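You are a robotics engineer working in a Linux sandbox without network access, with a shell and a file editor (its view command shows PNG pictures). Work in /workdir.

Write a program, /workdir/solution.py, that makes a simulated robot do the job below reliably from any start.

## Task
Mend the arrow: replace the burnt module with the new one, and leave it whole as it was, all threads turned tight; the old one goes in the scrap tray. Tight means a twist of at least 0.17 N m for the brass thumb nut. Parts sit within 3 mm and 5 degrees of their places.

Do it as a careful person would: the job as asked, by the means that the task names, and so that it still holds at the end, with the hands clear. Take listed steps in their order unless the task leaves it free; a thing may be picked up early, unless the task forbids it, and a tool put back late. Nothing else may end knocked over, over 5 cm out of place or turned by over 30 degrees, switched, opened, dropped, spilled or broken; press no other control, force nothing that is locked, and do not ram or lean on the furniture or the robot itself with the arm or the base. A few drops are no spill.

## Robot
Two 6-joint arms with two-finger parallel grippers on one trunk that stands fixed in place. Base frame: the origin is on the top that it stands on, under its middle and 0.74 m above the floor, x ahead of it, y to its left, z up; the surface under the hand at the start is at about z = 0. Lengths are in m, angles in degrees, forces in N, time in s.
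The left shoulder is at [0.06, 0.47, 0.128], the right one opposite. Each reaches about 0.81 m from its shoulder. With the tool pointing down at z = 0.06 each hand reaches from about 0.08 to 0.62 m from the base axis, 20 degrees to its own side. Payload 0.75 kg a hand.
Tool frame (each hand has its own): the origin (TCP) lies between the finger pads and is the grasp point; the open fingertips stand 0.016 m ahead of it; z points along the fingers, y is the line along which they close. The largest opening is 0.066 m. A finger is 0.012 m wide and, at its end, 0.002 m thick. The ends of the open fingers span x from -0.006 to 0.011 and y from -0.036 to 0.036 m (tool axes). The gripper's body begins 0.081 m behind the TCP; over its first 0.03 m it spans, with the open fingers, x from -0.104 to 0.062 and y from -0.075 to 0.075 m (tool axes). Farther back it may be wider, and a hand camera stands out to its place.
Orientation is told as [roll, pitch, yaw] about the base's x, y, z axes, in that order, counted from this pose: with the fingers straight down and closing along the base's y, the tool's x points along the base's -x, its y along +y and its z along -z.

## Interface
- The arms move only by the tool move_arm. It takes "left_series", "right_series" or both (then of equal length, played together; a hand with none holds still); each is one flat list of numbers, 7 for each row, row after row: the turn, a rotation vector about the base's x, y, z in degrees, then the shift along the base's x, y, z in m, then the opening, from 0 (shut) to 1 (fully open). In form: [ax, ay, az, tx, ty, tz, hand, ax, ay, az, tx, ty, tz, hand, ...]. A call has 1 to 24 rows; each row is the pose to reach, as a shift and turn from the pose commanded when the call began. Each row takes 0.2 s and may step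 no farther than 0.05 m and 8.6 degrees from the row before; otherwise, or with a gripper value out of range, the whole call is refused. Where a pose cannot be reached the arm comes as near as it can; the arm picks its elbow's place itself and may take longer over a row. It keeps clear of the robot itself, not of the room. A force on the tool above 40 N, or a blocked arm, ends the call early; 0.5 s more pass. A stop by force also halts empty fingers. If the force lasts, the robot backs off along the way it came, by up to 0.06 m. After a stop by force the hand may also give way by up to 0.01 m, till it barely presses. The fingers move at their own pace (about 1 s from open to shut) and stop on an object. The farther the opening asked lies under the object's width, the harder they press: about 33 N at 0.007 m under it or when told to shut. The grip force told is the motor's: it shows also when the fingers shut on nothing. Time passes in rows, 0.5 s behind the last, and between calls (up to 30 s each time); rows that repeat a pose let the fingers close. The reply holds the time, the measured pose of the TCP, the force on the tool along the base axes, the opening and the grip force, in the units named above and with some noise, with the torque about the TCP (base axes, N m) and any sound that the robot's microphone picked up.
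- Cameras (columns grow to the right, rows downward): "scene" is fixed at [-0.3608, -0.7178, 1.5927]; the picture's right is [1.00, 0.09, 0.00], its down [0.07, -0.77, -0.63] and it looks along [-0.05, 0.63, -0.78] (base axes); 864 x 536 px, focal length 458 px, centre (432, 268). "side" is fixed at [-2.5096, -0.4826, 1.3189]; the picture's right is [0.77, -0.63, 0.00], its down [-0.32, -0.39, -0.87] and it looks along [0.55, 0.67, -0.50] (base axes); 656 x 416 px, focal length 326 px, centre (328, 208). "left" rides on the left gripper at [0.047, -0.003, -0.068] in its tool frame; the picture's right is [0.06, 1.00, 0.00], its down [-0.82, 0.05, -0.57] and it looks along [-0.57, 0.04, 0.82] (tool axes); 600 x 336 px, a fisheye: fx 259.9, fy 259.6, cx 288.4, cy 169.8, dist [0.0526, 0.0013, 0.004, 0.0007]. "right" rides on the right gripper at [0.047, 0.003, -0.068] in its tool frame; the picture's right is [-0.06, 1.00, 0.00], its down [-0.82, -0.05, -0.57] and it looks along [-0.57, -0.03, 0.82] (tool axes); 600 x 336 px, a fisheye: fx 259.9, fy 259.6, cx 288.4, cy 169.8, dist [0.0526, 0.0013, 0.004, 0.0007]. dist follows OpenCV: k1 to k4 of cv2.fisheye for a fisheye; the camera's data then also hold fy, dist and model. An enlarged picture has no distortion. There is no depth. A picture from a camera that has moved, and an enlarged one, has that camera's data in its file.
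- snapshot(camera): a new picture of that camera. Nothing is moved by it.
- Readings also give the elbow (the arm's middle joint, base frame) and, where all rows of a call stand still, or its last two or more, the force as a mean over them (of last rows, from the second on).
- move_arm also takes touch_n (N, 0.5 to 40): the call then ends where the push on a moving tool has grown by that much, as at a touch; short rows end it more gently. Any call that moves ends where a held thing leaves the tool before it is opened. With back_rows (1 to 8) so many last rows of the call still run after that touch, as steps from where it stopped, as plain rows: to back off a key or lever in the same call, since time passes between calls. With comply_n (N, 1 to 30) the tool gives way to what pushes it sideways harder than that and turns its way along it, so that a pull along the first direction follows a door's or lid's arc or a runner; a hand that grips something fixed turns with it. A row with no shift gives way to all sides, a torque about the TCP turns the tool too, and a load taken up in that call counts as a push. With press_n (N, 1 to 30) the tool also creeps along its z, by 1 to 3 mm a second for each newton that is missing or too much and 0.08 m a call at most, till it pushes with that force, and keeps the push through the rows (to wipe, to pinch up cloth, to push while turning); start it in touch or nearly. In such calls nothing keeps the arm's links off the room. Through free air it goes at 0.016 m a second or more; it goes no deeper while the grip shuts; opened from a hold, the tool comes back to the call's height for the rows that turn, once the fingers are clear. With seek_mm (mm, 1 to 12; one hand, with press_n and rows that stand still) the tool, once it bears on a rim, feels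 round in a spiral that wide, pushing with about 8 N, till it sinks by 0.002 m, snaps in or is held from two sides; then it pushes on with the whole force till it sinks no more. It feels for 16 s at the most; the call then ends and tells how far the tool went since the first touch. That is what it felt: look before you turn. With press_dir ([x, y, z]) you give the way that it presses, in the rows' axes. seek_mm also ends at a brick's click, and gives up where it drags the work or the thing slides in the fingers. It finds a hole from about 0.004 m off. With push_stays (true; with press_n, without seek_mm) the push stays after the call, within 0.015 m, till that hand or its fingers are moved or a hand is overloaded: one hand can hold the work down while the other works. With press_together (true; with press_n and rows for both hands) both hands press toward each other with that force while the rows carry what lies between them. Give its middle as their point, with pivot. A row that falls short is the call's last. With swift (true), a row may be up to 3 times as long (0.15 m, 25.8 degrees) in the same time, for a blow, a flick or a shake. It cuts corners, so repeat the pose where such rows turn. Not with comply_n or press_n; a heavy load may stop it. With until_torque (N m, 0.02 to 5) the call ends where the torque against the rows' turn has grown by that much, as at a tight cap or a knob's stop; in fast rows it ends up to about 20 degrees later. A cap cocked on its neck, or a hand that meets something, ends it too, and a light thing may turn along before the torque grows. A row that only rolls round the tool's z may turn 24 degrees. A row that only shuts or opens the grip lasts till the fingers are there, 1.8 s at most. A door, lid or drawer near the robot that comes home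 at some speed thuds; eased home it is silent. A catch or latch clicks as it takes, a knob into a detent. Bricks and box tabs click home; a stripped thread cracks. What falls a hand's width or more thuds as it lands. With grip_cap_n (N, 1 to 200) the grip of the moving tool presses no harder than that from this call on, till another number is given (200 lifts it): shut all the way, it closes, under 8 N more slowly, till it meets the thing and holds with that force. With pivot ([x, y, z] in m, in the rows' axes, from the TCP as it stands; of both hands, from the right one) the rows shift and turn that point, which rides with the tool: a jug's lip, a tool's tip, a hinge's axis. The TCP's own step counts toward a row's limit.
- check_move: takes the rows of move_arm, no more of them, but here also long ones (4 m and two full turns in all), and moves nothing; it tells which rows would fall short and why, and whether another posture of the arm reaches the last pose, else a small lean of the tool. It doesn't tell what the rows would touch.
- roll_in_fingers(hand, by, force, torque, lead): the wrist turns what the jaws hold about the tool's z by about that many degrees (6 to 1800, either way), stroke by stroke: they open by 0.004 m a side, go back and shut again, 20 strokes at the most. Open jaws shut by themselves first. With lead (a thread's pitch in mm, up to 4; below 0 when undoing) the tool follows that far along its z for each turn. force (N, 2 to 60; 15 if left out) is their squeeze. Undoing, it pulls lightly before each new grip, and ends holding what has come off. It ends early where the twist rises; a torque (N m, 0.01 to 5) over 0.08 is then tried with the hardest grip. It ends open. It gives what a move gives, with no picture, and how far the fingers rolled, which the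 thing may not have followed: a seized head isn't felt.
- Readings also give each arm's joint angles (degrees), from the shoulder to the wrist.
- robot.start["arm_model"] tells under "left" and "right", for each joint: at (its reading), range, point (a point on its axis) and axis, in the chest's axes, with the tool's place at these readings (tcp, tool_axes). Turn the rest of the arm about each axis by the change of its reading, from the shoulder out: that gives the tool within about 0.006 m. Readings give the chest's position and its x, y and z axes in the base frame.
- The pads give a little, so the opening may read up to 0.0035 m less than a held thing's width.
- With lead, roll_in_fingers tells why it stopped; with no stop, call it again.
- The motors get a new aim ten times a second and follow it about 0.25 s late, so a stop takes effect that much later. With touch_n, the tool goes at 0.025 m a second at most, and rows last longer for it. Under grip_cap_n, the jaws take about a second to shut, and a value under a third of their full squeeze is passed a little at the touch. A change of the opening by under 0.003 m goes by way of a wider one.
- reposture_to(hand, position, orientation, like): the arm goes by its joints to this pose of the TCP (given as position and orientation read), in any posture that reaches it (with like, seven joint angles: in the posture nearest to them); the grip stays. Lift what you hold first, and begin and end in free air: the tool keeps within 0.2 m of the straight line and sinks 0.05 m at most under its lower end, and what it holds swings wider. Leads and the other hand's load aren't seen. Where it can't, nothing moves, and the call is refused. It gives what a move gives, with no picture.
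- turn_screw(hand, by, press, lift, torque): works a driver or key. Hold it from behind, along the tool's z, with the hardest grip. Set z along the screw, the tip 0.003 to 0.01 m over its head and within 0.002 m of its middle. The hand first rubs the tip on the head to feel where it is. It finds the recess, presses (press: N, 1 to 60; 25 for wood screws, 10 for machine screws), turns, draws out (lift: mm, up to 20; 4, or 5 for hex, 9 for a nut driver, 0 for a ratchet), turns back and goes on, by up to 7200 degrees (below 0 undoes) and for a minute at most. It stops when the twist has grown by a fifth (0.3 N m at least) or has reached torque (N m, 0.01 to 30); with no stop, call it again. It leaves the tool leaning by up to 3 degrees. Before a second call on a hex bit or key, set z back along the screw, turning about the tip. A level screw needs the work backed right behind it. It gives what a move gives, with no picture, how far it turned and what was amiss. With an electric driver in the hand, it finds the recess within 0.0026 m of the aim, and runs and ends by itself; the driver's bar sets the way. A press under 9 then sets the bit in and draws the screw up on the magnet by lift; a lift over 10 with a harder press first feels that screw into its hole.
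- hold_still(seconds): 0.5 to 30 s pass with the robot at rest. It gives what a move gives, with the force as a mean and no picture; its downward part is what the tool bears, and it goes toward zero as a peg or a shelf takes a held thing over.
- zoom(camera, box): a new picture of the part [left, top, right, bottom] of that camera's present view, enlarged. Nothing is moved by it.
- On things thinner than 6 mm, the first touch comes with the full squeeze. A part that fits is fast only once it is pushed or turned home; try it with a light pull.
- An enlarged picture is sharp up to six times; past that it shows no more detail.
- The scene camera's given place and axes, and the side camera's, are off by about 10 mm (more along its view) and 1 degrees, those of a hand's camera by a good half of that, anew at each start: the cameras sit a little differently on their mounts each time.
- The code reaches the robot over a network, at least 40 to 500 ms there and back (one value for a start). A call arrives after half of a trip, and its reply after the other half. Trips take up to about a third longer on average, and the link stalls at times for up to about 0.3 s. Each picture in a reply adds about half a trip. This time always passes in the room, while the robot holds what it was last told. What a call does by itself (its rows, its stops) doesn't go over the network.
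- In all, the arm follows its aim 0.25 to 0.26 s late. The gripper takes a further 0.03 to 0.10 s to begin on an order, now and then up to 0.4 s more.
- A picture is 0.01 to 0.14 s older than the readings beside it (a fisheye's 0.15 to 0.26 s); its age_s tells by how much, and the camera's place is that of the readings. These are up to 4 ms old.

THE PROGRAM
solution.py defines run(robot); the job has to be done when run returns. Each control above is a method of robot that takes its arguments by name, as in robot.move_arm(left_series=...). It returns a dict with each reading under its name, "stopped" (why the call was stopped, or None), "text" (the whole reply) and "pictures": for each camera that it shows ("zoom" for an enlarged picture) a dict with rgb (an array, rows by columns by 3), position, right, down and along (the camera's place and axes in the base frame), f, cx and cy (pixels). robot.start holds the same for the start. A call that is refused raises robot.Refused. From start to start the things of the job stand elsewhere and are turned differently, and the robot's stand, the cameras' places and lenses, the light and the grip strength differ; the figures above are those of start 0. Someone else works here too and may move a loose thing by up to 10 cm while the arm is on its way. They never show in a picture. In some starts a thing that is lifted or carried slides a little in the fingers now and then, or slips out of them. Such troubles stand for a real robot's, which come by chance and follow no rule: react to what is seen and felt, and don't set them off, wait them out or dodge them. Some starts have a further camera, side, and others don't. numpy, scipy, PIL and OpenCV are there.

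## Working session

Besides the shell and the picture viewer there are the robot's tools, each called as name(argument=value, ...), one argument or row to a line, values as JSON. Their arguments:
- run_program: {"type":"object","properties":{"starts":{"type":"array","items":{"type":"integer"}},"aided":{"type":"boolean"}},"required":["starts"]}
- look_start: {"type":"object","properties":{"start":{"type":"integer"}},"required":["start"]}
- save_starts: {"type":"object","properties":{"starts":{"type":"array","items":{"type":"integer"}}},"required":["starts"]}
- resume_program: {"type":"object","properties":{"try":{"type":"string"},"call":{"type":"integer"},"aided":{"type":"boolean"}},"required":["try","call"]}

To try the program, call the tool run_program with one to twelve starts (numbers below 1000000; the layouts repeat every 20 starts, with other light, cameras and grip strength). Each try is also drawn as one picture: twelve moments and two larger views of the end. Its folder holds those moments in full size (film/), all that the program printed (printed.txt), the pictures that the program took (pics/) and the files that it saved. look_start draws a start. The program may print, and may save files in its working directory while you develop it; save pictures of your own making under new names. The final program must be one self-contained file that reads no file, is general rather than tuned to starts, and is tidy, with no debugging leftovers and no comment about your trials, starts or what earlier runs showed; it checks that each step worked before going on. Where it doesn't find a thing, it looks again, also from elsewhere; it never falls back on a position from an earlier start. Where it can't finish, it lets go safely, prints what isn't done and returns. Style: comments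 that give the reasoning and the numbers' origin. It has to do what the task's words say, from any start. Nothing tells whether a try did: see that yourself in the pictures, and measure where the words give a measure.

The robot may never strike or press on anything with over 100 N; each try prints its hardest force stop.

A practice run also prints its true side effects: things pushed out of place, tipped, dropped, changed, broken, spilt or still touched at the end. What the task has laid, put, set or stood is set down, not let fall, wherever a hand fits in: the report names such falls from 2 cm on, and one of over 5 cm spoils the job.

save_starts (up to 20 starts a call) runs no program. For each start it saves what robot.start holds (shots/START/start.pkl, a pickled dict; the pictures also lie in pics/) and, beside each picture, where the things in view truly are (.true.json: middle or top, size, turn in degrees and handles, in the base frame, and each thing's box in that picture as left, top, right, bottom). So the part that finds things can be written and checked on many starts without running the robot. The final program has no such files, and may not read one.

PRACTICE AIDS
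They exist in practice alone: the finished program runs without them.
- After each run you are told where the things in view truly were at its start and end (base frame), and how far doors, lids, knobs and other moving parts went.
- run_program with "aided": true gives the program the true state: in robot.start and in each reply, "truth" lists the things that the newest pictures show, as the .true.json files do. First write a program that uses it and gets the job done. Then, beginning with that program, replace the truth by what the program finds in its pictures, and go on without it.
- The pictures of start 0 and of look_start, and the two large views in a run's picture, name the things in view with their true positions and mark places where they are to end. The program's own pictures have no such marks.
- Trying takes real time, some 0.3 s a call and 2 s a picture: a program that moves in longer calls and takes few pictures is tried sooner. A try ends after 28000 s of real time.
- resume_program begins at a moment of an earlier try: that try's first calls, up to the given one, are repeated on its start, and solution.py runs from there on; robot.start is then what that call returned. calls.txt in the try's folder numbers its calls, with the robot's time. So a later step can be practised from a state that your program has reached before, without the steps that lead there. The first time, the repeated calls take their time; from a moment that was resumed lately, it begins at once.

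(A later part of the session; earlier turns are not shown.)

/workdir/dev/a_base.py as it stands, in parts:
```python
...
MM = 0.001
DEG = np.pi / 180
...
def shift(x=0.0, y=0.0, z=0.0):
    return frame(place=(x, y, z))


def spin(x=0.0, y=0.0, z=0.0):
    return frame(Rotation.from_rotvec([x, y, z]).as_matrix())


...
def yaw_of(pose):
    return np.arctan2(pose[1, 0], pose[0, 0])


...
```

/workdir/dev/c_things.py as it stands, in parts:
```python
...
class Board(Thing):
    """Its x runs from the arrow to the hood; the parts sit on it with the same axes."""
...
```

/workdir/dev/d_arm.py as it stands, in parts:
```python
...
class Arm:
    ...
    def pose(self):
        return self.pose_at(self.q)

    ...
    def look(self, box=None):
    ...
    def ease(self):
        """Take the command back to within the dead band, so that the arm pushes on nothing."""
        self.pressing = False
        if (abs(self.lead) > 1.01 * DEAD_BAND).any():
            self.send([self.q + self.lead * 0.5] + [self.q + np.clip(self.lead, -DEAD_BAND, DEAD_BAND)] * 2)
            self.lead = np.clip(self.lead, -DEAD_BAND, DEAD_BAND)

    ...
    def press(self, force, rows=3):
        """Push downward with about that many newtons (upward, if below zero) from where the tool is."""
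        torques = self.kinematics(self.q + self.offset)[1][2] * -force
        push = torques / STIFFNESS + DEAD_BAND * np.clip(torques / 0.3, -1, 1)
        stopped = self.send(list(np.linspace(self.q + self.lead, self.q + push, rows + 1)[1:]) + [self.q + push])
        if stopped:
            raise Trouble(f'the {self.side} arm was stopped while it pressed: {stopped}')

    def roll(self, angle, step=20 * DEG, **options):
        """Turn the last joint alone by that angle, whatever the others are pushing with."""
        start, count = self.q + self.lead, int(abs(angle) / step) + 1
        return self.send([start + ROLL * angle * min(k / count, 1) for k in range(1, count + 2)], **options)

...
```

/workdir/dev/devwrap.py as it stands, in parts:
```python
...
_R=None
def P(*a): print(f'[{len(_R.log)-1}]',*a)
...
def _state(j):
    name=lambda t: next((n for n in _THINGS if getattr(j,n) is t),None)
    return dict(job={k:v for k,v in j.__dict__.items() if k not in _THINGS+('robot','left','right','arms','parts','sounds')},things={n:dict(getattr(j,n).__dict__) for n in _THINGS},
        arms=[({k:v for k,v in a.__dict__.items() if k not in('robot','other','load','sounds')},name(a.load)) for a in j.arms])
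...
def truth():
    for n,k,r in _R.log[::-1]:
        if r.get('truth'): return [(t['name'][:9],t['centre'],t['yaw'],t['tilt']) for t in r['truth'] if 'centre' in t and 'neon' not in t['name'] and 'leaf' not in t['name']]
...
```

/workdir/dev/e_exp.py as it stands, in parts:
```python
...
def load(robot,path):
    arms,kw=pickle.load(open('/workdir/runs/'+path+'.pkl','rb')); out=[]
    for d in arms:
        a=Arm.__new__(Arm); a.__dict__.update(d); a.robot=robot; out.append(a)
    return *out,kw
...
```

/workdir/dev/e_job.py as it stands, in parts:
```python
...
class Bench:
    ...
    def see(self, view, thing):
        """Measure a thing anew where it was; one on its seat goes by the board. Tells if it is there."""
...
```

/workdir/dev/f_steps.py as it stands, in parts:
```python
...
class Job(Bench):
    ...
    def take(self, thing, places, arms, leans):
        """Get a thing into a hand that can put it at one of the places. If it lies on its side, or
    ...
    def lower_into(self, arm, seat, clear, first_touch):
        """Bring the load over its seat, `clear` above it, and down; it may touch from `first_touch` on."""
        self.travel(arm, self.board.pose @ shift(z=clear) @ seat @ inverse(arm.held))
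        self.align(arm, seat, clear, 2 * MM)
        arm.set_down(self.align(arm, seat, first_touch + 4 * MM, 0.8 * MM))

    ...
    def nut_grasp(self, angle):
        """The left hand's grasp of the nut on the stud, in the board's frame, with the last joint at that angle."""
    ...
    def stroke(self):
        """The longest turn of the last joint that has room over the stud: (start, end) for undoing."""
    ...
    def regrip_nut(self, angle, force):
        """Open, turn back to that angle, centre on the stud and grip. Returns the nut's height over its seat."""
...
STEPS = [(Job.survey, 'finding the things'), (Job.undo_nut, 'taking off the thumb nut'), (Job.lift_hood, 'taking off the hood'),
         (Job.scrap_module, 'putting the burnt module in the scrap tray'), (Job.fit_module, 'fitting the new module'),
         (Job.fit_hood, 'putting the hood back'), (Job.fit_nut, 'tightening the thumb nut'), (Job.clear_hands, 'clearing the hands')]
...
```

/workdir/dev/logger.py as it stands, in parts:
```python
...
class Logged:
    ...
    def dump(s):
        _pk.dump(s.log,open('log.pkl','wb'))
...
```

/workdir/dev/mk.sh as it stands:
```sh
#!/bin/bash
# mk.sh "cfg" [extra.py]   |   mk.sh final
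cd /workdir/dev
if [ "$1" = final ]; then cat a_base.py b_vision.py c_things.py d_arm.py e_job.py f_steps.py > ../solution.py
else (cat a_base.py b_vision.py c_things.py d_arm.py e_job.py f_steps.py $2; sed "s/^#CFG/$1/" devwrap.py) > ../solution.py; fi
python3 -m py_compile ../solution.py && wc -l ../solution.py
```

```bash
cd /workdir; grep -v "fit#\|settle\|off_seat" runs/026_start16/printed.txt | head -50 | cut -c1-250; python3 - <<'EOF'
import pickle
L=pickle.load(open('/workdir/runs/026_start16/log.pkl','rb'))
for i in (90,91,92):
    r=L[i][2]; print(i,{k:r[k] for k in r if k.startswith('left') and 'elbow' not in k}, r['clock'],r.get('heard')); print([t for t in r['truth'] if 'brass' in t['name'] or 'board' in t['name']] if r.get('truth') else '')
EOF
```

```text
[0] ===== fit_nut
[1] travel left (159.5,40.5,110.0,y26.3,t0.0) miss [-1.38 -1.74  0.55 -0.22 -0.22 -0.39] q [ 77.  19.  87.   2.  74. 105.] sag [-0.32 -0.59  0.39  0.3  -1.29 -0.1 ] 
[2] FOUND thumb nut (160.0,39.0,-1.5,y-135.7,t0.1) back 0.360 
[2] plan thumb nut 8 places -> left (0.0,0.0,20.0,y-0.0,t0.1) 
[4] travel left (160.0,39.1,48.5,y-135.7,t0.0) miss [ 2.23  0.4   0.52 -0.1   0.53  0.22] q [ 76.  23.  93.   3.  64. -57.] sag [ 0.21 -0.59  0.48 -0.18 -1.42  0.1 ] 
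[11] GRIP thumb nut left 0.0234 (159.6,39.7,18.5,y-134.2,t0.3) 
[13]   held True [  1.91   0.44 -19.21] tilt 0.3 
[15] travel left (239.2,75.6,81.7,y77.4,t0.3) miss [ 0.61 -1.17  1.06 -0.3  -0.3  -0.15] q [ 65.  19.  93.   2.  68. 145.] sag [ 0.1  -0.8   0.57  0.07 -1.52  0.32] 
[16]   held True [  1.97   0.5  -18.71] tilt 1.5 
[16]   aligned 17.5 [ 1.01 -0.14 17.48  1.21  0.83 -0.28] 
[17]   held True [  2.1    0.48 -18.83] tilt 1.8 
[23]   held True [  2.13   0.61 -19.04] tilt 1.6 
[23]   aligned 2.7 [ 0.16 -0.08  2.66 -0.08 -0.22 -0.06] 
[25]   set_down 2.7 -> (240.0,75.4,64.0,y77.5,t2.5) F [-0.9  2.7  8.8] load (239.9,76.7,44.9,y77.6,t1.0) 
[25] MARK placed [('arrow sig', [0.227, 0.153, 0.024], -64.0, 0), ('grey hood', [0.261, 0.085, 0.026], -63.0, 0), ('new modul', [0.274, 0.092, 0.022], -63.0, 0), ('brass thu', [0.238, 0.075, 0.053], -141.0, 0), ('burnt mod', [0.278, -0.155, 0.014], 3
[26]   roll -289 -> (241.5,75.8,62.2,y148.9,t2.4) J6 -144.4 lead -0.56 F [-1.   3.4  4.5] T [0.02 0.01 0.09] op 0.0234 
[27] after stroke [('brass thu', [0.238, 0.075, 0.052], -74.0, 0)]
[35] GRIP thumb nut left 0.0244 (240.1,75.4,66.0,y77.8,t0.8) 
[35]   nut height 5.21 board (228.7,154.3,-0.0,y-63.4,t0.5) 
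[36]   roll -290 -> (238.4,74.6,65.8,y148.1,t0.9) J6 -144.6 lead -0.54 F [-2.5  3.7  0.2] T [-0.1   0.06  0.1 ] op 0.0248 
[44] GRIP thumb nut left 0.0241 (237.5,75.9,63.9,y76.8,t0.9) 
[44]   nut height 4.71 board (227.5,153.1,0.1,y-64.3,t0.5) 
[45]   roll -289 -> (235.2,76.5,63.2,y148.0,t1.4) J6 -144.9 lead 0.13 F [-3.4  4.1  0.5] T [-0.03 -0.02  0.09] op 0.0241 
[53] GRIP thumb nut left 0.0244 (236.1,77.0,63.4,y76.9,t0.4) 
[53]   nut height 3.73 board (226.6,154.4,-0.1,y-64.8,t0.5) 
[54]   roll -290 -> (233.9,77.6,63.0,y147.5,t0.7) J6 -144.7 lead -0.35 F [ 1.1 -3.9  0.3] T [ 0.03 -0.02  0.16] op 0.0244 
[62] GRIP thumb nut left 0.0244 (234.6,76.8,64.7,y77.2,t0.4) 
[62]   nut height 3.15 board (225.8,155.7,-0.0,y-65.2,t0.5) 
[63]   roll -290 -> (234.0,77.2,64.5,y147.4,t0.6) J6 -144.8 lead -0.01 F [-1.9  4.7 -0.6] T [-0.11 -0.08  0.12] op 0.0244 
[72] GRIP thumb nut left 0.0241 (234.1,79.5,60.9,y77.1,t1.0) 
[72]   nut height 2.36 board (225.3,155.7,0.0,y-65.5,t0.5) 
[73]   roll -290 -> (231.5,79.0,60.3,y147.4,t1.1) J6 -144.7 lead -0.18 F [-0.3  0.3  3.3] T [0.05 0.01 0.12] op 0.0241 
[80] GRIP thumb nut left 0.0248 (233.4,78.3,61.9,y76.4,t0.5) 
[80]   nut height 1.43 board (224.9,156.6,0.2,y-65.8,t0.4) 
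[81]   roll -289 -> (232.6,78.5,62.4,y147.7,t0.7) J6 -144.3 lead -0.41 F [-2.4  2.8 -0.2] T [-0.12 -0.08  0.11] op 0.0248 
[90] GRIP thumb nut left 0.0244 (233.2,79.7,59.5,y76.8,t0.9) 
[90]   nut height 0.52 board (224.9,156.4,-0.0,y-65.7,t0.5) 
[91]   STOP stopped in row 16 (left hand): the held thing left the tool; the commanded pose is now the measured one
[92]   STOP stopped in row 3 (left hand): the held thing left the tool; the commanded pose is now the measured one
Traceback (most recent call last):
  File "solution.py", line 1764, in g
    try: f(job)
         ~^^^^^
  File "solution.py", line 1680, in fit_nut
    r=arm.roll(end-arm.q[5],until_torque=0.1)
  File "solution.py", line 1717, in g
    t=_tm.process_time(); r=f(self,*a,**k); m=show(self,r,*a,**k); t=_tm.process_time()-t
                            ~^^^^^^^^^^^^^
  File "solution.py", line 910, in roll
    return self.send([start + ROLL * angle * min(k / count, 1) for k in range(1, count + 2)], **options)
90 {'left_position': [0.2291, 0.0784, 0.0598], 'left_orientation': [2.6, 1.0, 80.6], 'left_wrist_force': [-0.2, -0.8, 4.1], 'left_mean force': [-0.11, 0.59, 3.17], 'left_wrist_torque': [0.15, -0.05, 0.01], 'left_opening': 0.0244, 'left_finger_force': 8.7, 'left_joint angles': [65.4, 20.0, 0.0, 95.8, 3.0, 64.9, 144.6], "left joints allow a turn about the tool's z of": [320.0, -30.0]} 874.2 None
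[{'name': 'arrow sign board', 'centre': [0.223, 0.155, 0.024], 'size': [0.24, 0.132, 0.047], 'yaw': -66.0, 'tilt': 0, 'foot_top_z': [0.0, 0.047]}, {'name': 'brass thumb nut', 'centre': [0.231, 0.076, 0.047], 'size': [0.025, 0.025, 0.014], 'yaw': -4.0, 'tilt': 0, 'foot_top_z': [0.04, 0.054]}]
91 {'left_position': [0.2313, 0.0762, 0.0589], 'left_orientation': [2.2, -1.8, 153.4], 'left_wrist_force': [0.8, -1.0, 0.5], 'left_wrist_torque': [0.06, 0.02, -0.05], 'left_opening': 0.0162, 'left_finger_force': 3.4, 'left_joint angles': [65.2, 20.1, 0.0, 95.7, 3.1, 64.2, -142.7], "left joints allow a turn about the tool's z of": [30.0, -310.0]} 880.4 None
[{'name': 'arrow sign board', 'centre': [0.217, 0.162, 0.024], 'size': [0.24, 0.132, 0.047], 'yaw': -69.0, 'tilt': 0, 'foot_top_z': [0.0, 0.047]}, {'name': 'brass thumb nut', 'centre': [0.221, 0.083, 0.047], 'size': [0.025, 0.025, 0.014], 'yaw': -153.0, 'tilt': 0, 'foot_top_z': [0.04, 0.054]}]
92 {'left_position': [0.2336, 0.0738, 0.0595], 'left_orientation': [2.9, -1.2, 153.8], 'left_wrist_force': [0.2, 2.0, -2.4], 'left_wrist_torque': [-0.14, -0.01, 0.03], 'left_opening': 0.0046, 'left_finger_force': 0.0, 'left_joint angles': [65.0, 20.1, 0.0, 95.7, 3.3, 63.3, -142.8], "left joints allow a turn about the tool's z of": [30.0, -310.0]} 882.0 None
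[{'name': 'arrow sign board', 'centre': [0.217, 0.162, 0.024], 'size': [0.24, 0.132, 0.047], 'yaw': -69.0, 'tilt': 0, 'foot_top_z': [0.0, 0.047]}, {'name': 'brass thumb nut', 'centre': [0.22, 0.083, 0.047], 'size': [0.025, 0.025, 0.014], 'yaw': -153.0, 'tilt': 0, 'foot_top_z': [0.04, 0.054]}]
```

View /workdir/runs/026_start16/film.png

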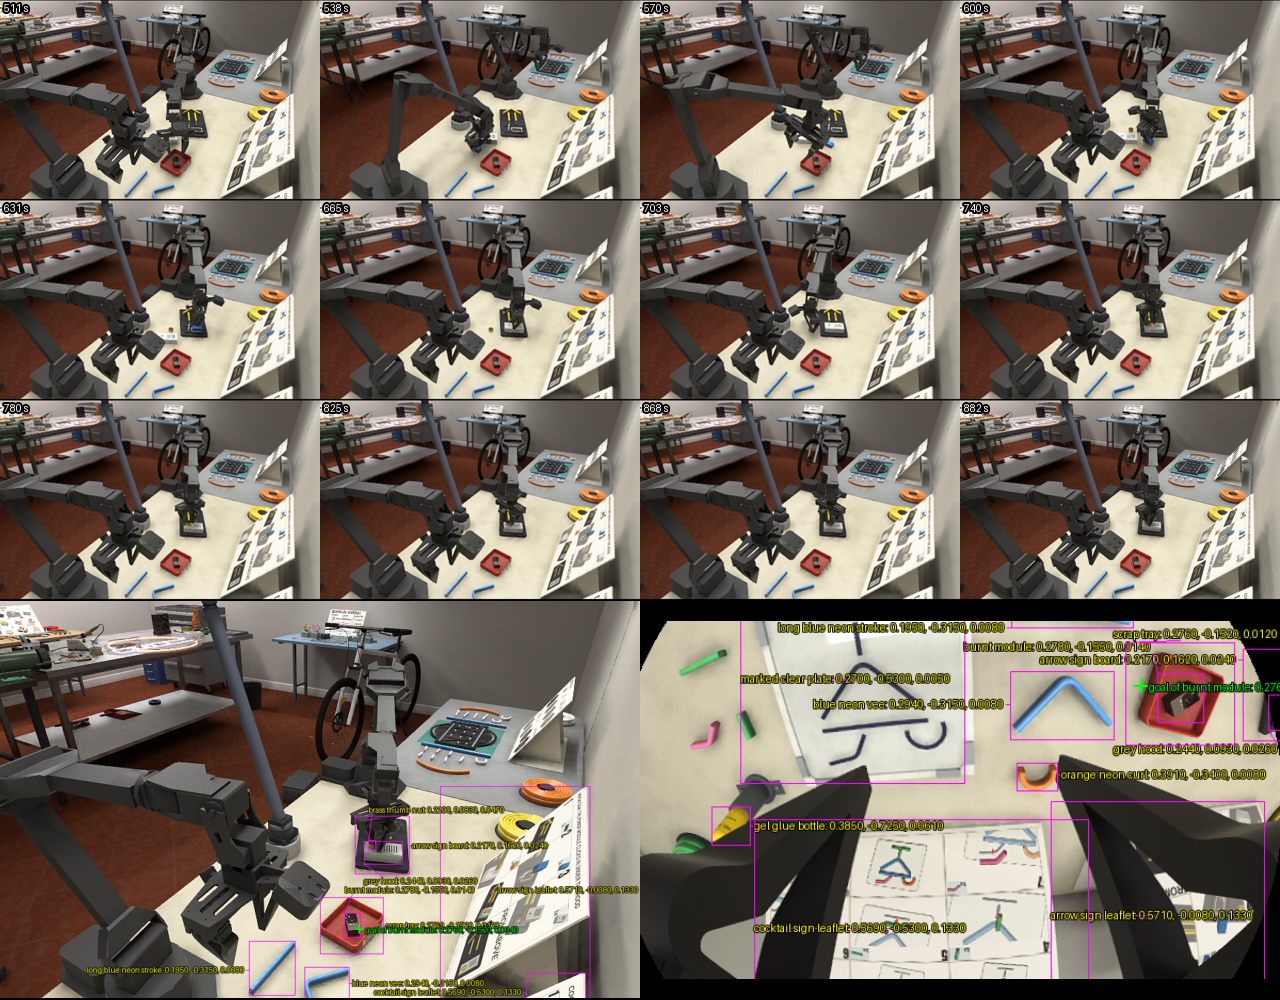

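```bash
cd /workdir/dev; cat > x1.py <<'EOF'

def fit_nut(self):
    arm=self.left
    end,start=self.stroke()
    free=shift(z=6.2*MM)@Board.NUT
    def places(): return [self.board.pose@free@spin(z=y*DEG) for y in range(0,360,45)]
    self.take(self.nut,places,[arm],(0,))
    seat=free@spin(z=yaw_of(self.nut_grasp(start)@arm.held))
    self.lower_into(arm,seat,16*MM,1*MM)
    arm.roll(end-arm.q[5])
    self.nut.seat=shift(z=5.6*MM)@Board.NUT
    way=np.sign(end-start)
    for k in range(12):
        h=self.regrip_nut(start,200)
        if h<1.0*MM: break
        r=arm.roll(end-arm.q[5],until_torque=0.15)
    P('MARK near'); _pk.dump(_state(self),open('step9.pkl','wb'))
    r=arm.roll(end-arm.q[5],3*DEG,until_torque=0.06)
    P(_R.log[-1][2]['text'][-700:])
    for k in range(30):
        arm.roll(way*1*DEG); P([t for t in truth() if 'brass' in t[0] or 'arrow' in t[0]])
        if abs(arm.torque[2])>0.42: break
Job.fit_nut=fit_nut; STEPS[6]=(fit_nut,'x')
EOF
./mk.sh "RESUME=('025_start16',5);UNTIL=6" x1.py
```

```text
1774 ../solution.py
```

resume_program(
  try="025_start16",
  call=332,
  aided=true,
)

```text
start 16: the program ran to its end; ended at 904 s after 104 calls; force stops 0; side effects: arrow nut is still touched; picture: runs/027_start16/film.png
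truly, at the start (base frame, m): arrow sign board middle [0.227, 0.157, 0.024], turned -63.0 degrees; grey hood middle [0.261, 0.09, 0.026], turned -63.0 degrees; new module middle [0.163, -0.119, 0.01], turned 80.0 degrees; brass thumb nut middle [0.239, 0.079, 0.047], turned -63.0 degrees; scrap tray top [0.276, -0.152, 0.004], turned 82.0 degrees; scrap tray middle [0.276, -0.152, 0.012], turned 82.0 degrees; arrow sign leaflet middle [0.571, -0.008, 0.133], turned -90.0 degrees; yellow neon reel middle [0.545, 0.405, 0.018], turned -138.0 degrees; blue neon vee middle [0.294, -0.315, 0.008], turned -86.0 degrees; orange neon curl middle [0.391, -0.34, 0.008], turned -98.0 degrees; long blue neon stroke middle [0.195, -0.315, 0.008], turned -93.0 degrees
truly, at the end (base frame, m): arrow sign board middle [0.225, 0.156, 0.024], turned -65.0 degrees; grey hood middle [0.257, 0.088, 0.026], turned -65.0 degrees; brass thumb nut middle [0.234, 0.078, 0.047], turned -159.0 degrees; burnt module middle [0.278, -0.155, 0.014], turned 36.0 degrees; scrap tray top [0.276, -0.152, 0.004], turned 82.0 degrees; scrap tray middle [0.276, -0.152, 0.012], turned 82.0 degrees; marked clear plate middle [0.27, -0.53, 0.005], turned -90.0 degrees; blue neon vee middle [0.294, -0.315, 0.008], turned -86.0 degrees; long blue neon stroke middle [0.195, -0.315, 0.008], turned -93.0 degrees; orange neon curl middle [0.391, -0.34, 0.008], turned -98.0 degrees; arrow sign leaflet middle [0.571, -0.008, 0.133], turned -90.0 degrees; gel glue bottle middle [0.385, -0.725, 0.061], turned -90.0 degrees; cocktail sign leaflet middle [0.569, -0.53, 0.133], turned -90.0 degrees
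 nut height 0.51 board (227.4,156.7,0.0,y-64.3,t0.5) 
[96] MARK near
[99]   STOP stopped in row 7 (left hand): the torque grew by the amount asked; the commanded pose is now the measured one
[99]   roll -289 -> (236.2,77.8,57.8,y-84.7,t0.8) J6 -17.2 lead -0.24 F [ 1.4 -2.1  1. ] T [ 0.07  0.06 -0.23] op 0.0234 
[99] 234
left_finger_force: 33.4
left_joint angles: [65.1, 20.5, 0.0, 95.3, 3.0, 64.7, -17.1]
left_elbow: [0.128, 0.3239, 0.3882]
right_position: [0.253, -0.4328, 0.2321]
right_orientation: [6.9, -0.1, -1.9]
right_wrist_force: [0.8, -0.6, 0.6]
right_wrist_torque: [0.03, 0.01, 0.01]
right_opening: 0.0657
right_finger_force: 0.0
right_joint angles: [3.9, -31.8, 0.0, 118.7, 6.9, 92.2, 6.1]
right_elbow: [-0.047, -0.4771, 0.4141]
left joints allow a turn about the tool's z of: [150.0, -190.0]
chest position: [0.0001, -0.0, 0.1279]
chest axes: [[1.0, 0.0, 0.0], [0.0, 1.0, 0.0], [0.0, 0.0, 1.0]]
stopped in row 7 (left hand): the torque grew by the amount asked; the commanded pose is now the measured one
[100]   roll -1 -> (236.2,77.8,57.8,y-84.6,t0.7) J6 -17.0 lead -1.42 F [-0.2 -1.7 -0.1] T [0.13 0.21 0.2 ] op 0.0234 
[100] [('arrow sig', [0.225, 0.156, 0.024], -65.0, 0), ('brass thu', [0.234, 0.078, 0.047], -157.0, 0)]
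[101]   roll -1 -> (236.2,77.8,57.8,y-85.0,t0.7) J6 -17.4 lead -1.99 F [ 0.6 -1.2 -0.2] T [0.16 0.06 0.41] op 0.0234 
[101] [('arrow sig', [0.225, 0.156, 0.024], -65.0, 0), ('brass thu', [0.234, 0.078, 0.047], -157.0, 0)]
[102]   roll -1 -> (236.1,77.8,57.8,y-86.1,t0.7) J6 -18.5 lead -1.92 F [-0.5 -1.4 -0.1] T [ 0.14 -0.01  0.41] op 0.0234 
[102] [('arrow sig', [0.225, 0.156, 0.024], -65.0, 0), ('brass thu', [0.234, 0.078, 0.047], -158.0, 0)]
[103]   roll -1 -> (236.1,77.8,57.6,y-87.5,t0.9) J6 -20.1 lead -1.32 F [ 0.3 -0.9 -0.4] T [ 0.15 -0.33  0.42] op 0.0234 
[103] [('arrow sig', [0.225, 0.156, 0.024], -65.0, 0), ('brass thu', [0.234, 0.078, 0.047], -159.0, 0)]
[104]   roll -1 -> (236.1,77.8,57.6,y-88.1,t1.0) J6 -20.8 lead -1.60 F [ 0.  -2.1  0.2] T [0.13 0.   0.43] op 0.0234 
[104] [('arrow sig', [0.225, 0.156, 0.024], -65.0, 0), ('brass thu', [0.234, 0.078, 0.047], -159.0, 0)]
[104] CHECKPOINT 6 fit_nut [('arrow sig', [0.225, 0.156, 0.024], -65.0, 0), ('grey hood', [0.257, 0.088, 0.026], -65.0, 0), ('brass thu', [0.234, 0.078, 0.047], -159.0, 0), ('burnt mod', [0.278, -0.155, 0.014], 36.0, 0), ('scrap tra', [0.276, -0.152, 0.012], 82.0, 0), ('marked cl', [0.27, -0.53, 0.005], -90.0, 0), ('gel glue ', [0.385, -0.725, 0.061], -90.0, 0)]
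```

```bash
cd /workdir; grep -v "fit#\|settle\|off_seat" runs/027_start16/printed.txt | cut -c1-200
```

```text
[0] ===== fit_nut
[1] travel left (159.5,40.5,110.0,y26.3,t0.0) miss [-1.58 -2.04  0.54 -0.22 -0.22 -0.29] q [ 77.  19.  87.   2.  74. 106.] sag [-0.36 -0.59  0.45  0.3  -1.3  -0.24] 
[2] FOUND thumb nut (159.6,38.9,-1.6,y-135.2,t0.1) back 0.360 
[2] plan thumb nut 8 places -> left (0.0,0.0,20.0,y-0.0,t0.1) 
[4] travel left (159.6,38.9,48.4,y-135.2,t0.0) miss [ 2.65  1.55 -0.58 -0.12  0.38  0.22] q [ 76.  23.  93.   3.  64. -57.] sag [ 0.21 -0.47  0.13 -0.04 -1.08 -0.07] 
[11] GRIP thumb nut left 0.0238 (159.6,37.2,18.5,y-134.0,t0.3) 
[13]   held True [  0.1   -0.25 -18.48] tilt 0.2 
[15] travel left (239.1,77.5,80.9,y77.4,t0.3) miss [ 1.44 -0.96  1.67 -0.38 -0.47 -0.65] q [ 65.  19.  93.   2.  68. 144.] sag [ 0.12 -0.64  0.4   0.05 -1.25  0.53] 
[16]   held True [  0.07   0.27 -18.11] tilt 0.8 
[16]   aligned 18.0 [ 0.95  0.55 18.    0.97  0.33 -0.77] 
[17]   held True [  0.41   0.34 -18.47] tilt 1.3 
[20]   held True [  0.48   0.47 -18.71] tilt 1.2 
[20]   aligned 3.9 [-0.29  0.27  3.87  0.34  0.11  0.1 ] 
[22]   set_down 3.9 -> (239.9,77.9,64.2,y77.8,t1.4) F [ 0.8 -1.7 13. ] load (239.5,78.0,45.5,y77.3,t0.2) 
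[23]   roll -290 -> (239.6,77.5,62.6,y148.6,t1.5) J6 -144.8 lead -0.21 F [ 1.  -2.1 10.3] T [0.22 0.14 0.1 ] op 0.0234 
[37] GRIP thumb nut left 0.0241 (240.0,77.3,65.1,y77.1,t0.5) 
[37]   nut height 5.06 board (228.7,155.3,0.1,y-63.6,t0.4) 
[38]   roll -289 -> (239.4,77.4,64.7,y148.3,t0.4) J6 -144.4 lead -0.47 F [-2.2  5.5  0.6] T [ 0.01 -0.04  0.13] op 0.0241 
[49] GRIP thumb nut left 0.0238 (239.8,78.2,64.1,y77.7,t0.2) 
[49]   nut height 4.63 board (228.7,155.0,0.3,y-63.5,t0.4) 
[50]   roll -290 -> (238.6,78.0,63.7,y147.8,t0.6) J6 -144.9 lead -0.36 F [-1.8  2.5  0.4] T [0.17 0.01 0.1 ] op 0.0238 
[57] GRIP thumb nut left 0.0238 (239.3,78.0,64.1,y77.5,t0.3) 
[57]   nut height 3.88 board (228.4,155.7,-0.0,y-63.8,t0.5) 
[58]   roll -290 -> (238.6,77.8,63.4,y147.9,t0.4) J6 -144.6 lead -0.20 F [-1.   1.8  0.6] T [-0.05 -0.09  0.15] op 0.0238 
[64] GRIP thumb nut left 0.0241 (239.2,77.5,63.7,y77.2,t0.2) 
[64]   nut height 3.02 board (228.0,156.0,-0.0,y-63.9,t0.4) 
[65]   roll -290 -> (239.4,77.7,63.3,y147.8,t0.3) J6 -144.8 lead -0.09 F [-0.4  0.4  0.1] T [ 0.12 -0.06  0.17] op 0.0241 
[71] GRIP thumb nut left 0.0234 (239.8,76.6,63.6,y77.3,t0.2) 
[71]   nut height 2.28 board (228.2,155.9,-0.0,y-63.8,t0.5) 
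[72]   roll -290 -> (239.6,77.7,62.9,y148.1,t0.3) J6 -144.5 lead -0.33 F [-1.6  2.6  1.1] T [-0.21 -0.07  0.12] op 0.0234 
[79] GRIP thumb nut left 0.0238 (238.7,78.8,61.2,y77.4,t0.4) 
[79]   nut height 1.43 board (228.0,155.9,-0.1,y-63.9,t0.5) 
[80]   roll -290 -> (237.0,78.6,60.3,y148.4,t0.8) J6 -144.2 lead -0.57 F [-0.8  1.8  1.5] T [ 0.01 -0.1   0.14] op 0.0238 
[96] GRIP thumb nut left 0.0238 (237.5,79.8,57.9,y76.8,t0.8) 
[96]   nut height 0.51 board (227.4,156.7,0.0,y-64.3,t0.5) 
[96] MARK near
[99]   STOP stopped in row 7 (left hand): the torque grew by the amount asked; the commanded pose is now the measured one
[99]   roll -289 -> (236.2,77.8,57.8,y-84.7,t0.8) J6 -17.2 lead -0.24 F [ 1.4 -2.1  1. ] T [ 0.07  0.06 -0.23] op 0.0234 
[99] 234
left_finger_force: 33.4
left_joint angles: [65.1, 20.5, 0.0, 95.3, 3.0, 64.7, -17.1]
left_elbow: [0.128, 0.3239, 0.3882]
right_position: [0.253, -0.4328, 0.2321]
right_orientation: [6.9, -0.1, -1.9]
right_wrist_force: [0.8, -0.6, 0.6]
right_wrist_torque: [0.03, 0.01, 0.01]
right_opening: 0.0657
right_finger_force: 0.0
right_joint angles: [3.9, -31.8, 0.0, 118.7, 6.9, 92.2, 6.1]
right_elbow: [-0.047, -0.4771, 0.4141]
left joints allow a turn about the tool's z of: [150.0, -190.0]
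chest position: [0.0001, -0.0, 0.1279]
chest axes: [[1.0, 0.0, 0.0], [0.0, 1.0, 0.0], [0.0, 0.0, 1.0]]
stopped in row 7 (left hand): the torque grew by the amount asked; the commanded pose is now the measured one
[100]   roll -1 -> (236.2,77.8,57.8,y-84.6,t0.7) J6 -17.0 lead -1.42 F [-0.2 -1.7 -0.1] T [0.13 0.21 0.2 ] op 0.0234 
[100] [('arrow sig', [0.225, 0.156, 0.024], -65.0, 0), ('brass thu', [0.234, 0.078, 0.047], -157.0, 0)]
[101]   roll -1 -> (236.2,77.8,57.8,y-85.0,t0.7) J6 -17.4 lead -1.99 F [ 0.6 -1.2 -0.2] T [0.16 0.06 0.41] op 0.0234 
[101] [('arrow sig', [0.225, 0.156, 0.024], -65.0, 0), ('brass thu', [0.234, 0.078, 0.047], -157.0, 0)]
[102]   roll -1 -> (236.1,77.8,57.8,y-86.1,t0.7) J6 -18.5 lead -1.92 F [-0.5 -1.4 -0.1] T [ 0.14 -0.01  0.41] op 0.0234 
[102] [('arrow sig', [0.225, 0.156, 0.024], -65.0, 0), ('brass thu', [0.234, 0.078, 0.047], -158.0, 0)]
[103]   roll -1 -> (236.1,77.8,57.6,y-87.5,t0.9) J6 -20.1 lead -1.32 F [ 0.3 -0.9 -0.4] T [ 0.15 -0.33  0.42] op 0.0234 
[103] [('arrow sig', [0.225, 0.156, 0.024], -65.0, 0), ('brass thu', [0.234, 0.078, 0.047], -159.0, 0)]
[104]   roll -1 -> (236.1,77.8,57.6,y-88.1,t1.0) J6 -20.8 lead -1.60 F [ 0.  -2.1  0.2] T [0.13 0.   0.43] op 0.0234 
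[104] [('arrow sig', [0.225, 0.156, 0.024], -65.0, 0), ('brass thu', [0.234, 0.078, 0.047], -159.0, 0)]
[104] CHECKPOINT 6 fit_nut [('arrow sig', [0.225, 0.156, 0.024], -65.0, 0), ('grey hood', [0.257, 0.088, 0.026], -65.0, 0), ('brass thu', [0.234, 0.078, 0.047], -159.0, 0), ('burnt mod', [0.278, -0.15
```

```bash
cd /workdir/dev; cat > x2.py <<'EOF'

def fit_nut(self):
    arm=self.left; way=-1
    def show():
        v=arm.look(); self.see(v,self.board)
        P(f'J6 {arm.q[5]/DEG:.1f} lead {arm.lead[5]/DEG:.2f} T {arm.torque[2]:.2f} board {yaw_of(self.board.pose)/DEG:.2f}',[t[2] for t in truth() if 'brass' in t[0] or 'arrow' in t[0]])
    arm.roll(way*125*DEG,10*DEG); show()
    for k in range(30):
        arm.roll(way*(3 if arm.torque[2]<0.2 else 1.5)*DEG); show()
        if abs(arm.torque[2])>0.40: break
    for f in (8,16,24):
        lead=arm.lead[5]; arm.press(f); arm.roll(lead-arm.lead[5])
        for k in range(4): arm.roll(way*1*DEG); show()
    arm.ease()
    for k in range(14): arm.roll(-way*1.0*DEG); show()
Job.fit_nut=fit_nut; STEPS[6]=(fit_nut,'x')
EOF
cp ../runs/027_start16/step9.pkl ../runs/027_start16/step5.pkl; ./mk.sh "RESUME=('027_start16',5);UNTIL=6" x2.py
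```

```text
1767 ../solution.py
```

resume_program(
  try="027_start16",
  call=428,
  aided=true,
)

```text
start 16: the program ran to its end; ended at 972 s after 99 calls; force stops 0; side effects: arrow hood is still touched; arrow nut is still touched; picture: runs/028_start16/film.png
truly, at the start (base frame, m): arrow sign board middle [0.227, 0.157, 0.024], turned -63.0 degrees; grey hood middle [0.261, 0.09, 0.026], turned -63.0 degrees; new module middle [0.163, -0.119, 0.01], turned 80.0 degrees; brass thumb nut middle [0.239, 0.079, 0.047], turned -63.0 degrees; scrap tray top [0.276, -0.152, 0.004], turned 82.0 degrees; scrap tray middle [0.276, -0.152, 0.012], turned 82.0 degrees; arrow sign leaflet middle [0.571, -0.008, 0.133], turned -90.0 degrees; yellow neon reel middle [0.545, 0.405, 0.018], turned -138.0 degrees; blue neon vee middle [0.294, -0.315, 0.008], turned -86.0 degrees; orange neon curl middle [0.391, -0.34, 0.008], turned -98.0 degrees; long blue neon stroke middle [0.195, -0.315, 0.008], turned -93.0 degrees
truly, at the end (base frame, m): arrow sign board middle [0.225, 0.157, 0.024], turned -65.0 degrees; grey hood middle [0.257, 0.088, 0.026], turned -65.0 degrees; brass thumb nut middle [0.234, 0.078, 0.047], turned -160.0 degrees; burnt module middle [0.278, -0.155, 0.014], turned 36.0 degrees; scrap tray top [0.276, -0.152, 0.004], turned 82.0 degrees; scrap tray middle [0.276, -0.152, 0.012], turned 82.0 degrees; marked clear plate middle [0.27, -0.53, 0.005], turned -90.0 degrees; blue neon vee middle [0.294, -0.315, 0.008], turned -86.0 degrees; long blue neon stroke middle [0.195, -0.315, 0.008], turned -93.0 degrees; orange neon curl middle [0.391, -0.34, 0.008], turned -98.0 degrees; arrow sign leaflet middle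 [0.571, -0.008, 0.133], turned -90.0 degrees; gel glue bottle middle [0.385, -0.725, 0.061], turned -90.0 degrees; cocktail sign leaflet middle [0.569, -0.53, 0.133], turned -90.0 degrees
2.3] T [-0.2  -0.09 -0.26] op 0.0234 
[85]   fit#38 sign 0.83/19 (230.1,152.2,0.1,y-65.4,t0.0) d=[-0.31 -0.17  0.1  -0.01  0.01 -0.06] 
[85] J6 -25.8 lead 0.25 T -0.26 board -65.34 [-65.0, -167.0]
[86]   roll 1 -> (235.8,77.8,57.2,y-92.9,t0.8) J6 -25.2 lead 0.69 F [ 1.  -1.4  7.7] T [ 0.14 -0.24 -0.26] op 0.0234 
[87]   fit#39 sign 0.79/19 (230.3,152.3,0.1,y-65.4,t0.0) d=[-0.08 -0.08  0.1  -0.01 -0.   -0.09] 
[87] J6 -25.2 lead 0.69 T -0.26 board -65.34 [-65.0, -166.0]
[88]   roll 1 -> (235.9,77.8,57.2,y-91.7,t0.9) J6 -24.0 lead 0.47 F [-2.2  5.3  2.4] T [-0.2   0.   -0.16] op 0.0234 
[89]   fit#40 sign 0.79/19 (230.6,152.3,0.5,y-65.4,t0.0) d=[ 0.2  -0.07  0.47 -0.01 -0.02 -0.06] 
[89] J6 -24.0 lead 0.47 T -0.16 board -65.34 [-65.0, -165.0]
[90]   roll 1 -> (235.9,77.8,57.2,y-90.3,t0.8) J6 -22.6 lead 0.09 F [ 0.5 -0.6  6.2] T [ 0.04  0.12 -0.17] op 0.0234 
[91]   fit#41 sign 0.83/19 (230.4,152.3,0.4,y-65.4,t0.0) d=[ 0.01 -0.12  0.39 -0.01 -0.01 -0.02] 
[91] J6 -22.6 lead 0.09 T -0.17 board -65.34 [-65.0, -164.0]
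[92]   roll 1 -> (235.9,77.8,57.2,y-90.1,t0.9) J6 -22.4 lead 0.85 F [-3.5  4.6  2. ] T [-0.12 -0.43 -0.17] op 0.0234 
[93]   fit#42 sign 0.79/19 (230.4,152.3,0.4,y-65.3,t0.0) d=[ 0.04 -0.12  0.43 -0.01 -0.02  0.  ] 
[93] J6 -22.4 lead 0.85 T -0.17 board -65.34 [-65.0, -164.0]
[94]   roll 1 -> (236.0,77.8,57.2,y-88.4,t0.8) J6 -20.7 lead 0.19 F [-1.9  4.8  3.2] T [-0.27 -0.08 -0.14] op 0.0234 
[95]   fit#43 sign 0.83/20 (230.5,152.3,0.4,y-65.4,t0.0) d=[ 0.09 -0.09  0.39 -0.01 -0.02 -0.06] 
[95] J6 -20.7 lead 0.19 T -0.14 board -65.34 [-65.0, -162.0]
[96]   roll 1 -> (236.0,77.8,57.2,y-88.2,t0.9) J6 -20.5 lead 0.95 F [ 0.3 -2.4  6.7] T [ 0.24 -0.3  -0.17] op 0.0234 
[97]   fit#44 sign 0.83/20 (230.5,152.3,0.4,y-65.4,t0.0) d=[ 0.14 -0.09  0.45 -0.01 -0.02 -0.06] 
[97] J6 -20.5 lead 0.95 T -0.17 board -65.34 [-65.0, -162.0]
[98]   roll 1 -> (236.1,77.8,57.2,y-86.5,t0.8) J6 -18.8 lead 0.29 F [-2.   5.7  2.1] T [-0.19 -0.21 -0.09] op 0.0234 
[99]   fit#45 sign 0.84/21 (230.5,152.3,0.4,y-65.4,t0.0) d=[ 0.09 -0.09  0.4  -0.   -0.02 -0.04] 
[99] J6 -18.8 lead 0.29 T -0.09 board -65.38 [-65.0, -160.0]
[99] CHECKPOINT 6 fit_nut [('arrow sig', [0.225, 0.157, 0.024], -65.0, 0), ('grey hood', [0.257, 0.088, 0.026], -65.0, 0), ('brass thu', [0.234, 0.078, 0.047], -160.0, 0), ('burnt mod', [0.278, -0.155, 0.014], 36.0, 0), ('scrap tra', [0.276, -0.152, 0.012], 82.0, 0), ('marked cl', [0.27, -0.53, 0.005], -90.0, 0), ('gel glue ', [0.385, -0.725, 0.061], -90.0, 0)]
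```

```bash
cd /workdir; grep -v "fit#\|settle\|off_seat\| roll " runs/028_start16/printed.txt | cut -c1-130
```

```text
[0] ===== fit_nut
[2] J6 19.6 lead -0.64 T 0.16 board -64.87 [-65.0, -132.0]
[4] J6 16.6 lead -0.62 T 0.18 board -64.94 [-65.0, -135.0]
[6] J6 13.7 lead -0.68 T 0.17 board -64.94 [-65.0, -138.0]
[8] J6 10.6 lead -0.64 T 0.20 board -64.98 [-65.0, -140.0]
[10] J6 9.5 lead -0.97 T 0.22 board -64.99 [-65.0, -142.0]
[12] J6 7.5 lead -0.51 T 0.17 board -65.06 [-65.0, -143.0]
[14] J6 4.7 lead -0.65 T 0.19 board -65.06 [-65.0, -146.0]
[16] J6 1.6 lead -0.61 T 0.17 board -65.05 [-65.0, -146.0]
[18] J6 -1.4 lead -0.63 T 0.19 board -65.08 [-65.0, -147.0]
[20] J6 -4.2 lead -0.80 T 0.24 board -65.03 [-65.0, -148.0]
[22] J6 -5.7 lead -0.82 T 0.17 board -65.03 [-65.0, -149.0]
[24] J6 -8.6 lead -0.93 T 0.32 board -65.07 [-65.0, -151.0]
[26] J6 -10.4 lead -0.57 T 0.32 board -65.01 [-65.0, -153.0]
[28] J6 -11.6 lead -0.87 T 0.27 board -65.03 [-65.0, -153.0]
[30] J6 -13.3 lead -0.69 T 0.24 board -65.10 [-65.0, -155.0]
[32] J6 -14.3 lead -1.18 T 0.33 board -65.09 [-65.0, -155.0]
[34] J6 -15.9 lead -1.08 T 0.36 board -65.08 [-65.0, -156.0]
[36] J6 -17.6 lead -0.92 T 0.30 board -65.29 [-65.0, -157.0]
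[38] J6 -19.0 lead -1.01 T 0.38 board -65.29 [-65.0, -158.0]
[40] J6 -20.5 lead -1.01 T 0.43 board -65.29 [-65.0, -159.0]
[41]   press left 8 -> (235.9,78.1,57.7,y-88.0,t1.1) F [-0.1  2.6 12.9] other [-0.5 -0.2 -0.8] 
[44] J6 -21.4 lead -1.19 T 0.38 board -65.29 [-65.0, -159.0]
[46] J6 -23.1 lead -0.52 T 0.08 board -65.29 [-65.0, -161.0]
[48] J6 -24.2 lead -0.41 T 0.21 board -65.29 [-65.0, -162.0]
[50] J6 -24.9 lead -0.72 T 0.16 board -65.29 [-65.0, -162.0]
[51]   press left 16 -> (235.6,78.2,57.2,y-92.4,t1.0) F [-2.3  2.6 22.9] other [-0.5  0.5  0.4] 
[54] J6 -25.9 lead -0.74 T 0.13 board -65.29 [-65.0, -164.0]
[56] J6 -27.1 lead -0.51 T 0.12 board -65.29 [-65.0, -165.0]
[58] J6 -27.8 lead -0.83 T 0.20 board -65.29 [-65.0, -166.0]
[60] J6 -28.9 lead -0.70 T 0.32 board -65.29 [-65.0, -167.0]
[61]   press left 24 -> (235.5,78.1,57.0,y-96.5,t1.0) F [-1.3  1.2 32.9] other [ 0.6  0.5 -0.5] 
[64] J6 -30.0 lead -0.69 T 0.27 board -65.37 [-65.0, -168.0]
[66] J6 -31.0 lead -0.67 T 0.35 board -65.31 [-65.0, -169.0]
[68] J6 -32.1 lead -0.58 T 0.35 board -65.40 [-65.0, -170.0]
[70] J6 -32.3 lead -1.38 T 0.35 board -65.39 [-65.0, -171.0]
[73] J6 -32.1 lead 0.62 T -0.26 board -65.46 [-65.0, -171.0]
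[75] J6 -31.0 lead 0.49 T -0.26 board -65.45 [-65.0, -171.0]
[77] J6 -30.5 lead 0.99 T -0.31 board -65.33 [-65.0, -171.0]
[79] J6 -29.6 lead 1.10 T -0.35 board -65.49 [-65.0, -170.0]
[81] J6 -28.1 lead 0.57 T -0.23 board -65.34 [-65.0, -169.0]
[83] J6 -27.4 lead 0.87 T -0.29 board -65.34 [-65.0, -168.0]
[85] J6 -25.8 lead 0.25 T -0.26 board -65.34 [-65.0, -167.0]
[87] J6 -25.2 lead 0.69 T -0.26 board -65.34 [-65.0, -166.0]
[89] J6 -24.0 lead 0.47 T -0.16 board -65.34 [-65.0, -165.0]
[91] J6 -22.6 lead 0.09 T -0.17 board -65.34 [-65.0, -164.0]
[93] J6 -22.4 lead 0.85 T -0.17 board -65.34 [-65.0, -164.0]
[95] J6 -20.7 lead 0.19 T -0.14 board -65.34 [-65.0, -162.0]
[97] J6 -20.5 lead 0.95 T -0.17 board -65.34 [-65.0, -162.0]
[99] J6 -18.8 lead 0.29 T -0.09 board -65.38 [-65.0, -160.0]
[99] CHECKPOINT 6 fit_nut [('arrow sig', [0.225, 0.157, 0.024], -65.0, 0), ('grey hood', [0.257, 0.088, 0.026], -65.0, 0), ('brass
```

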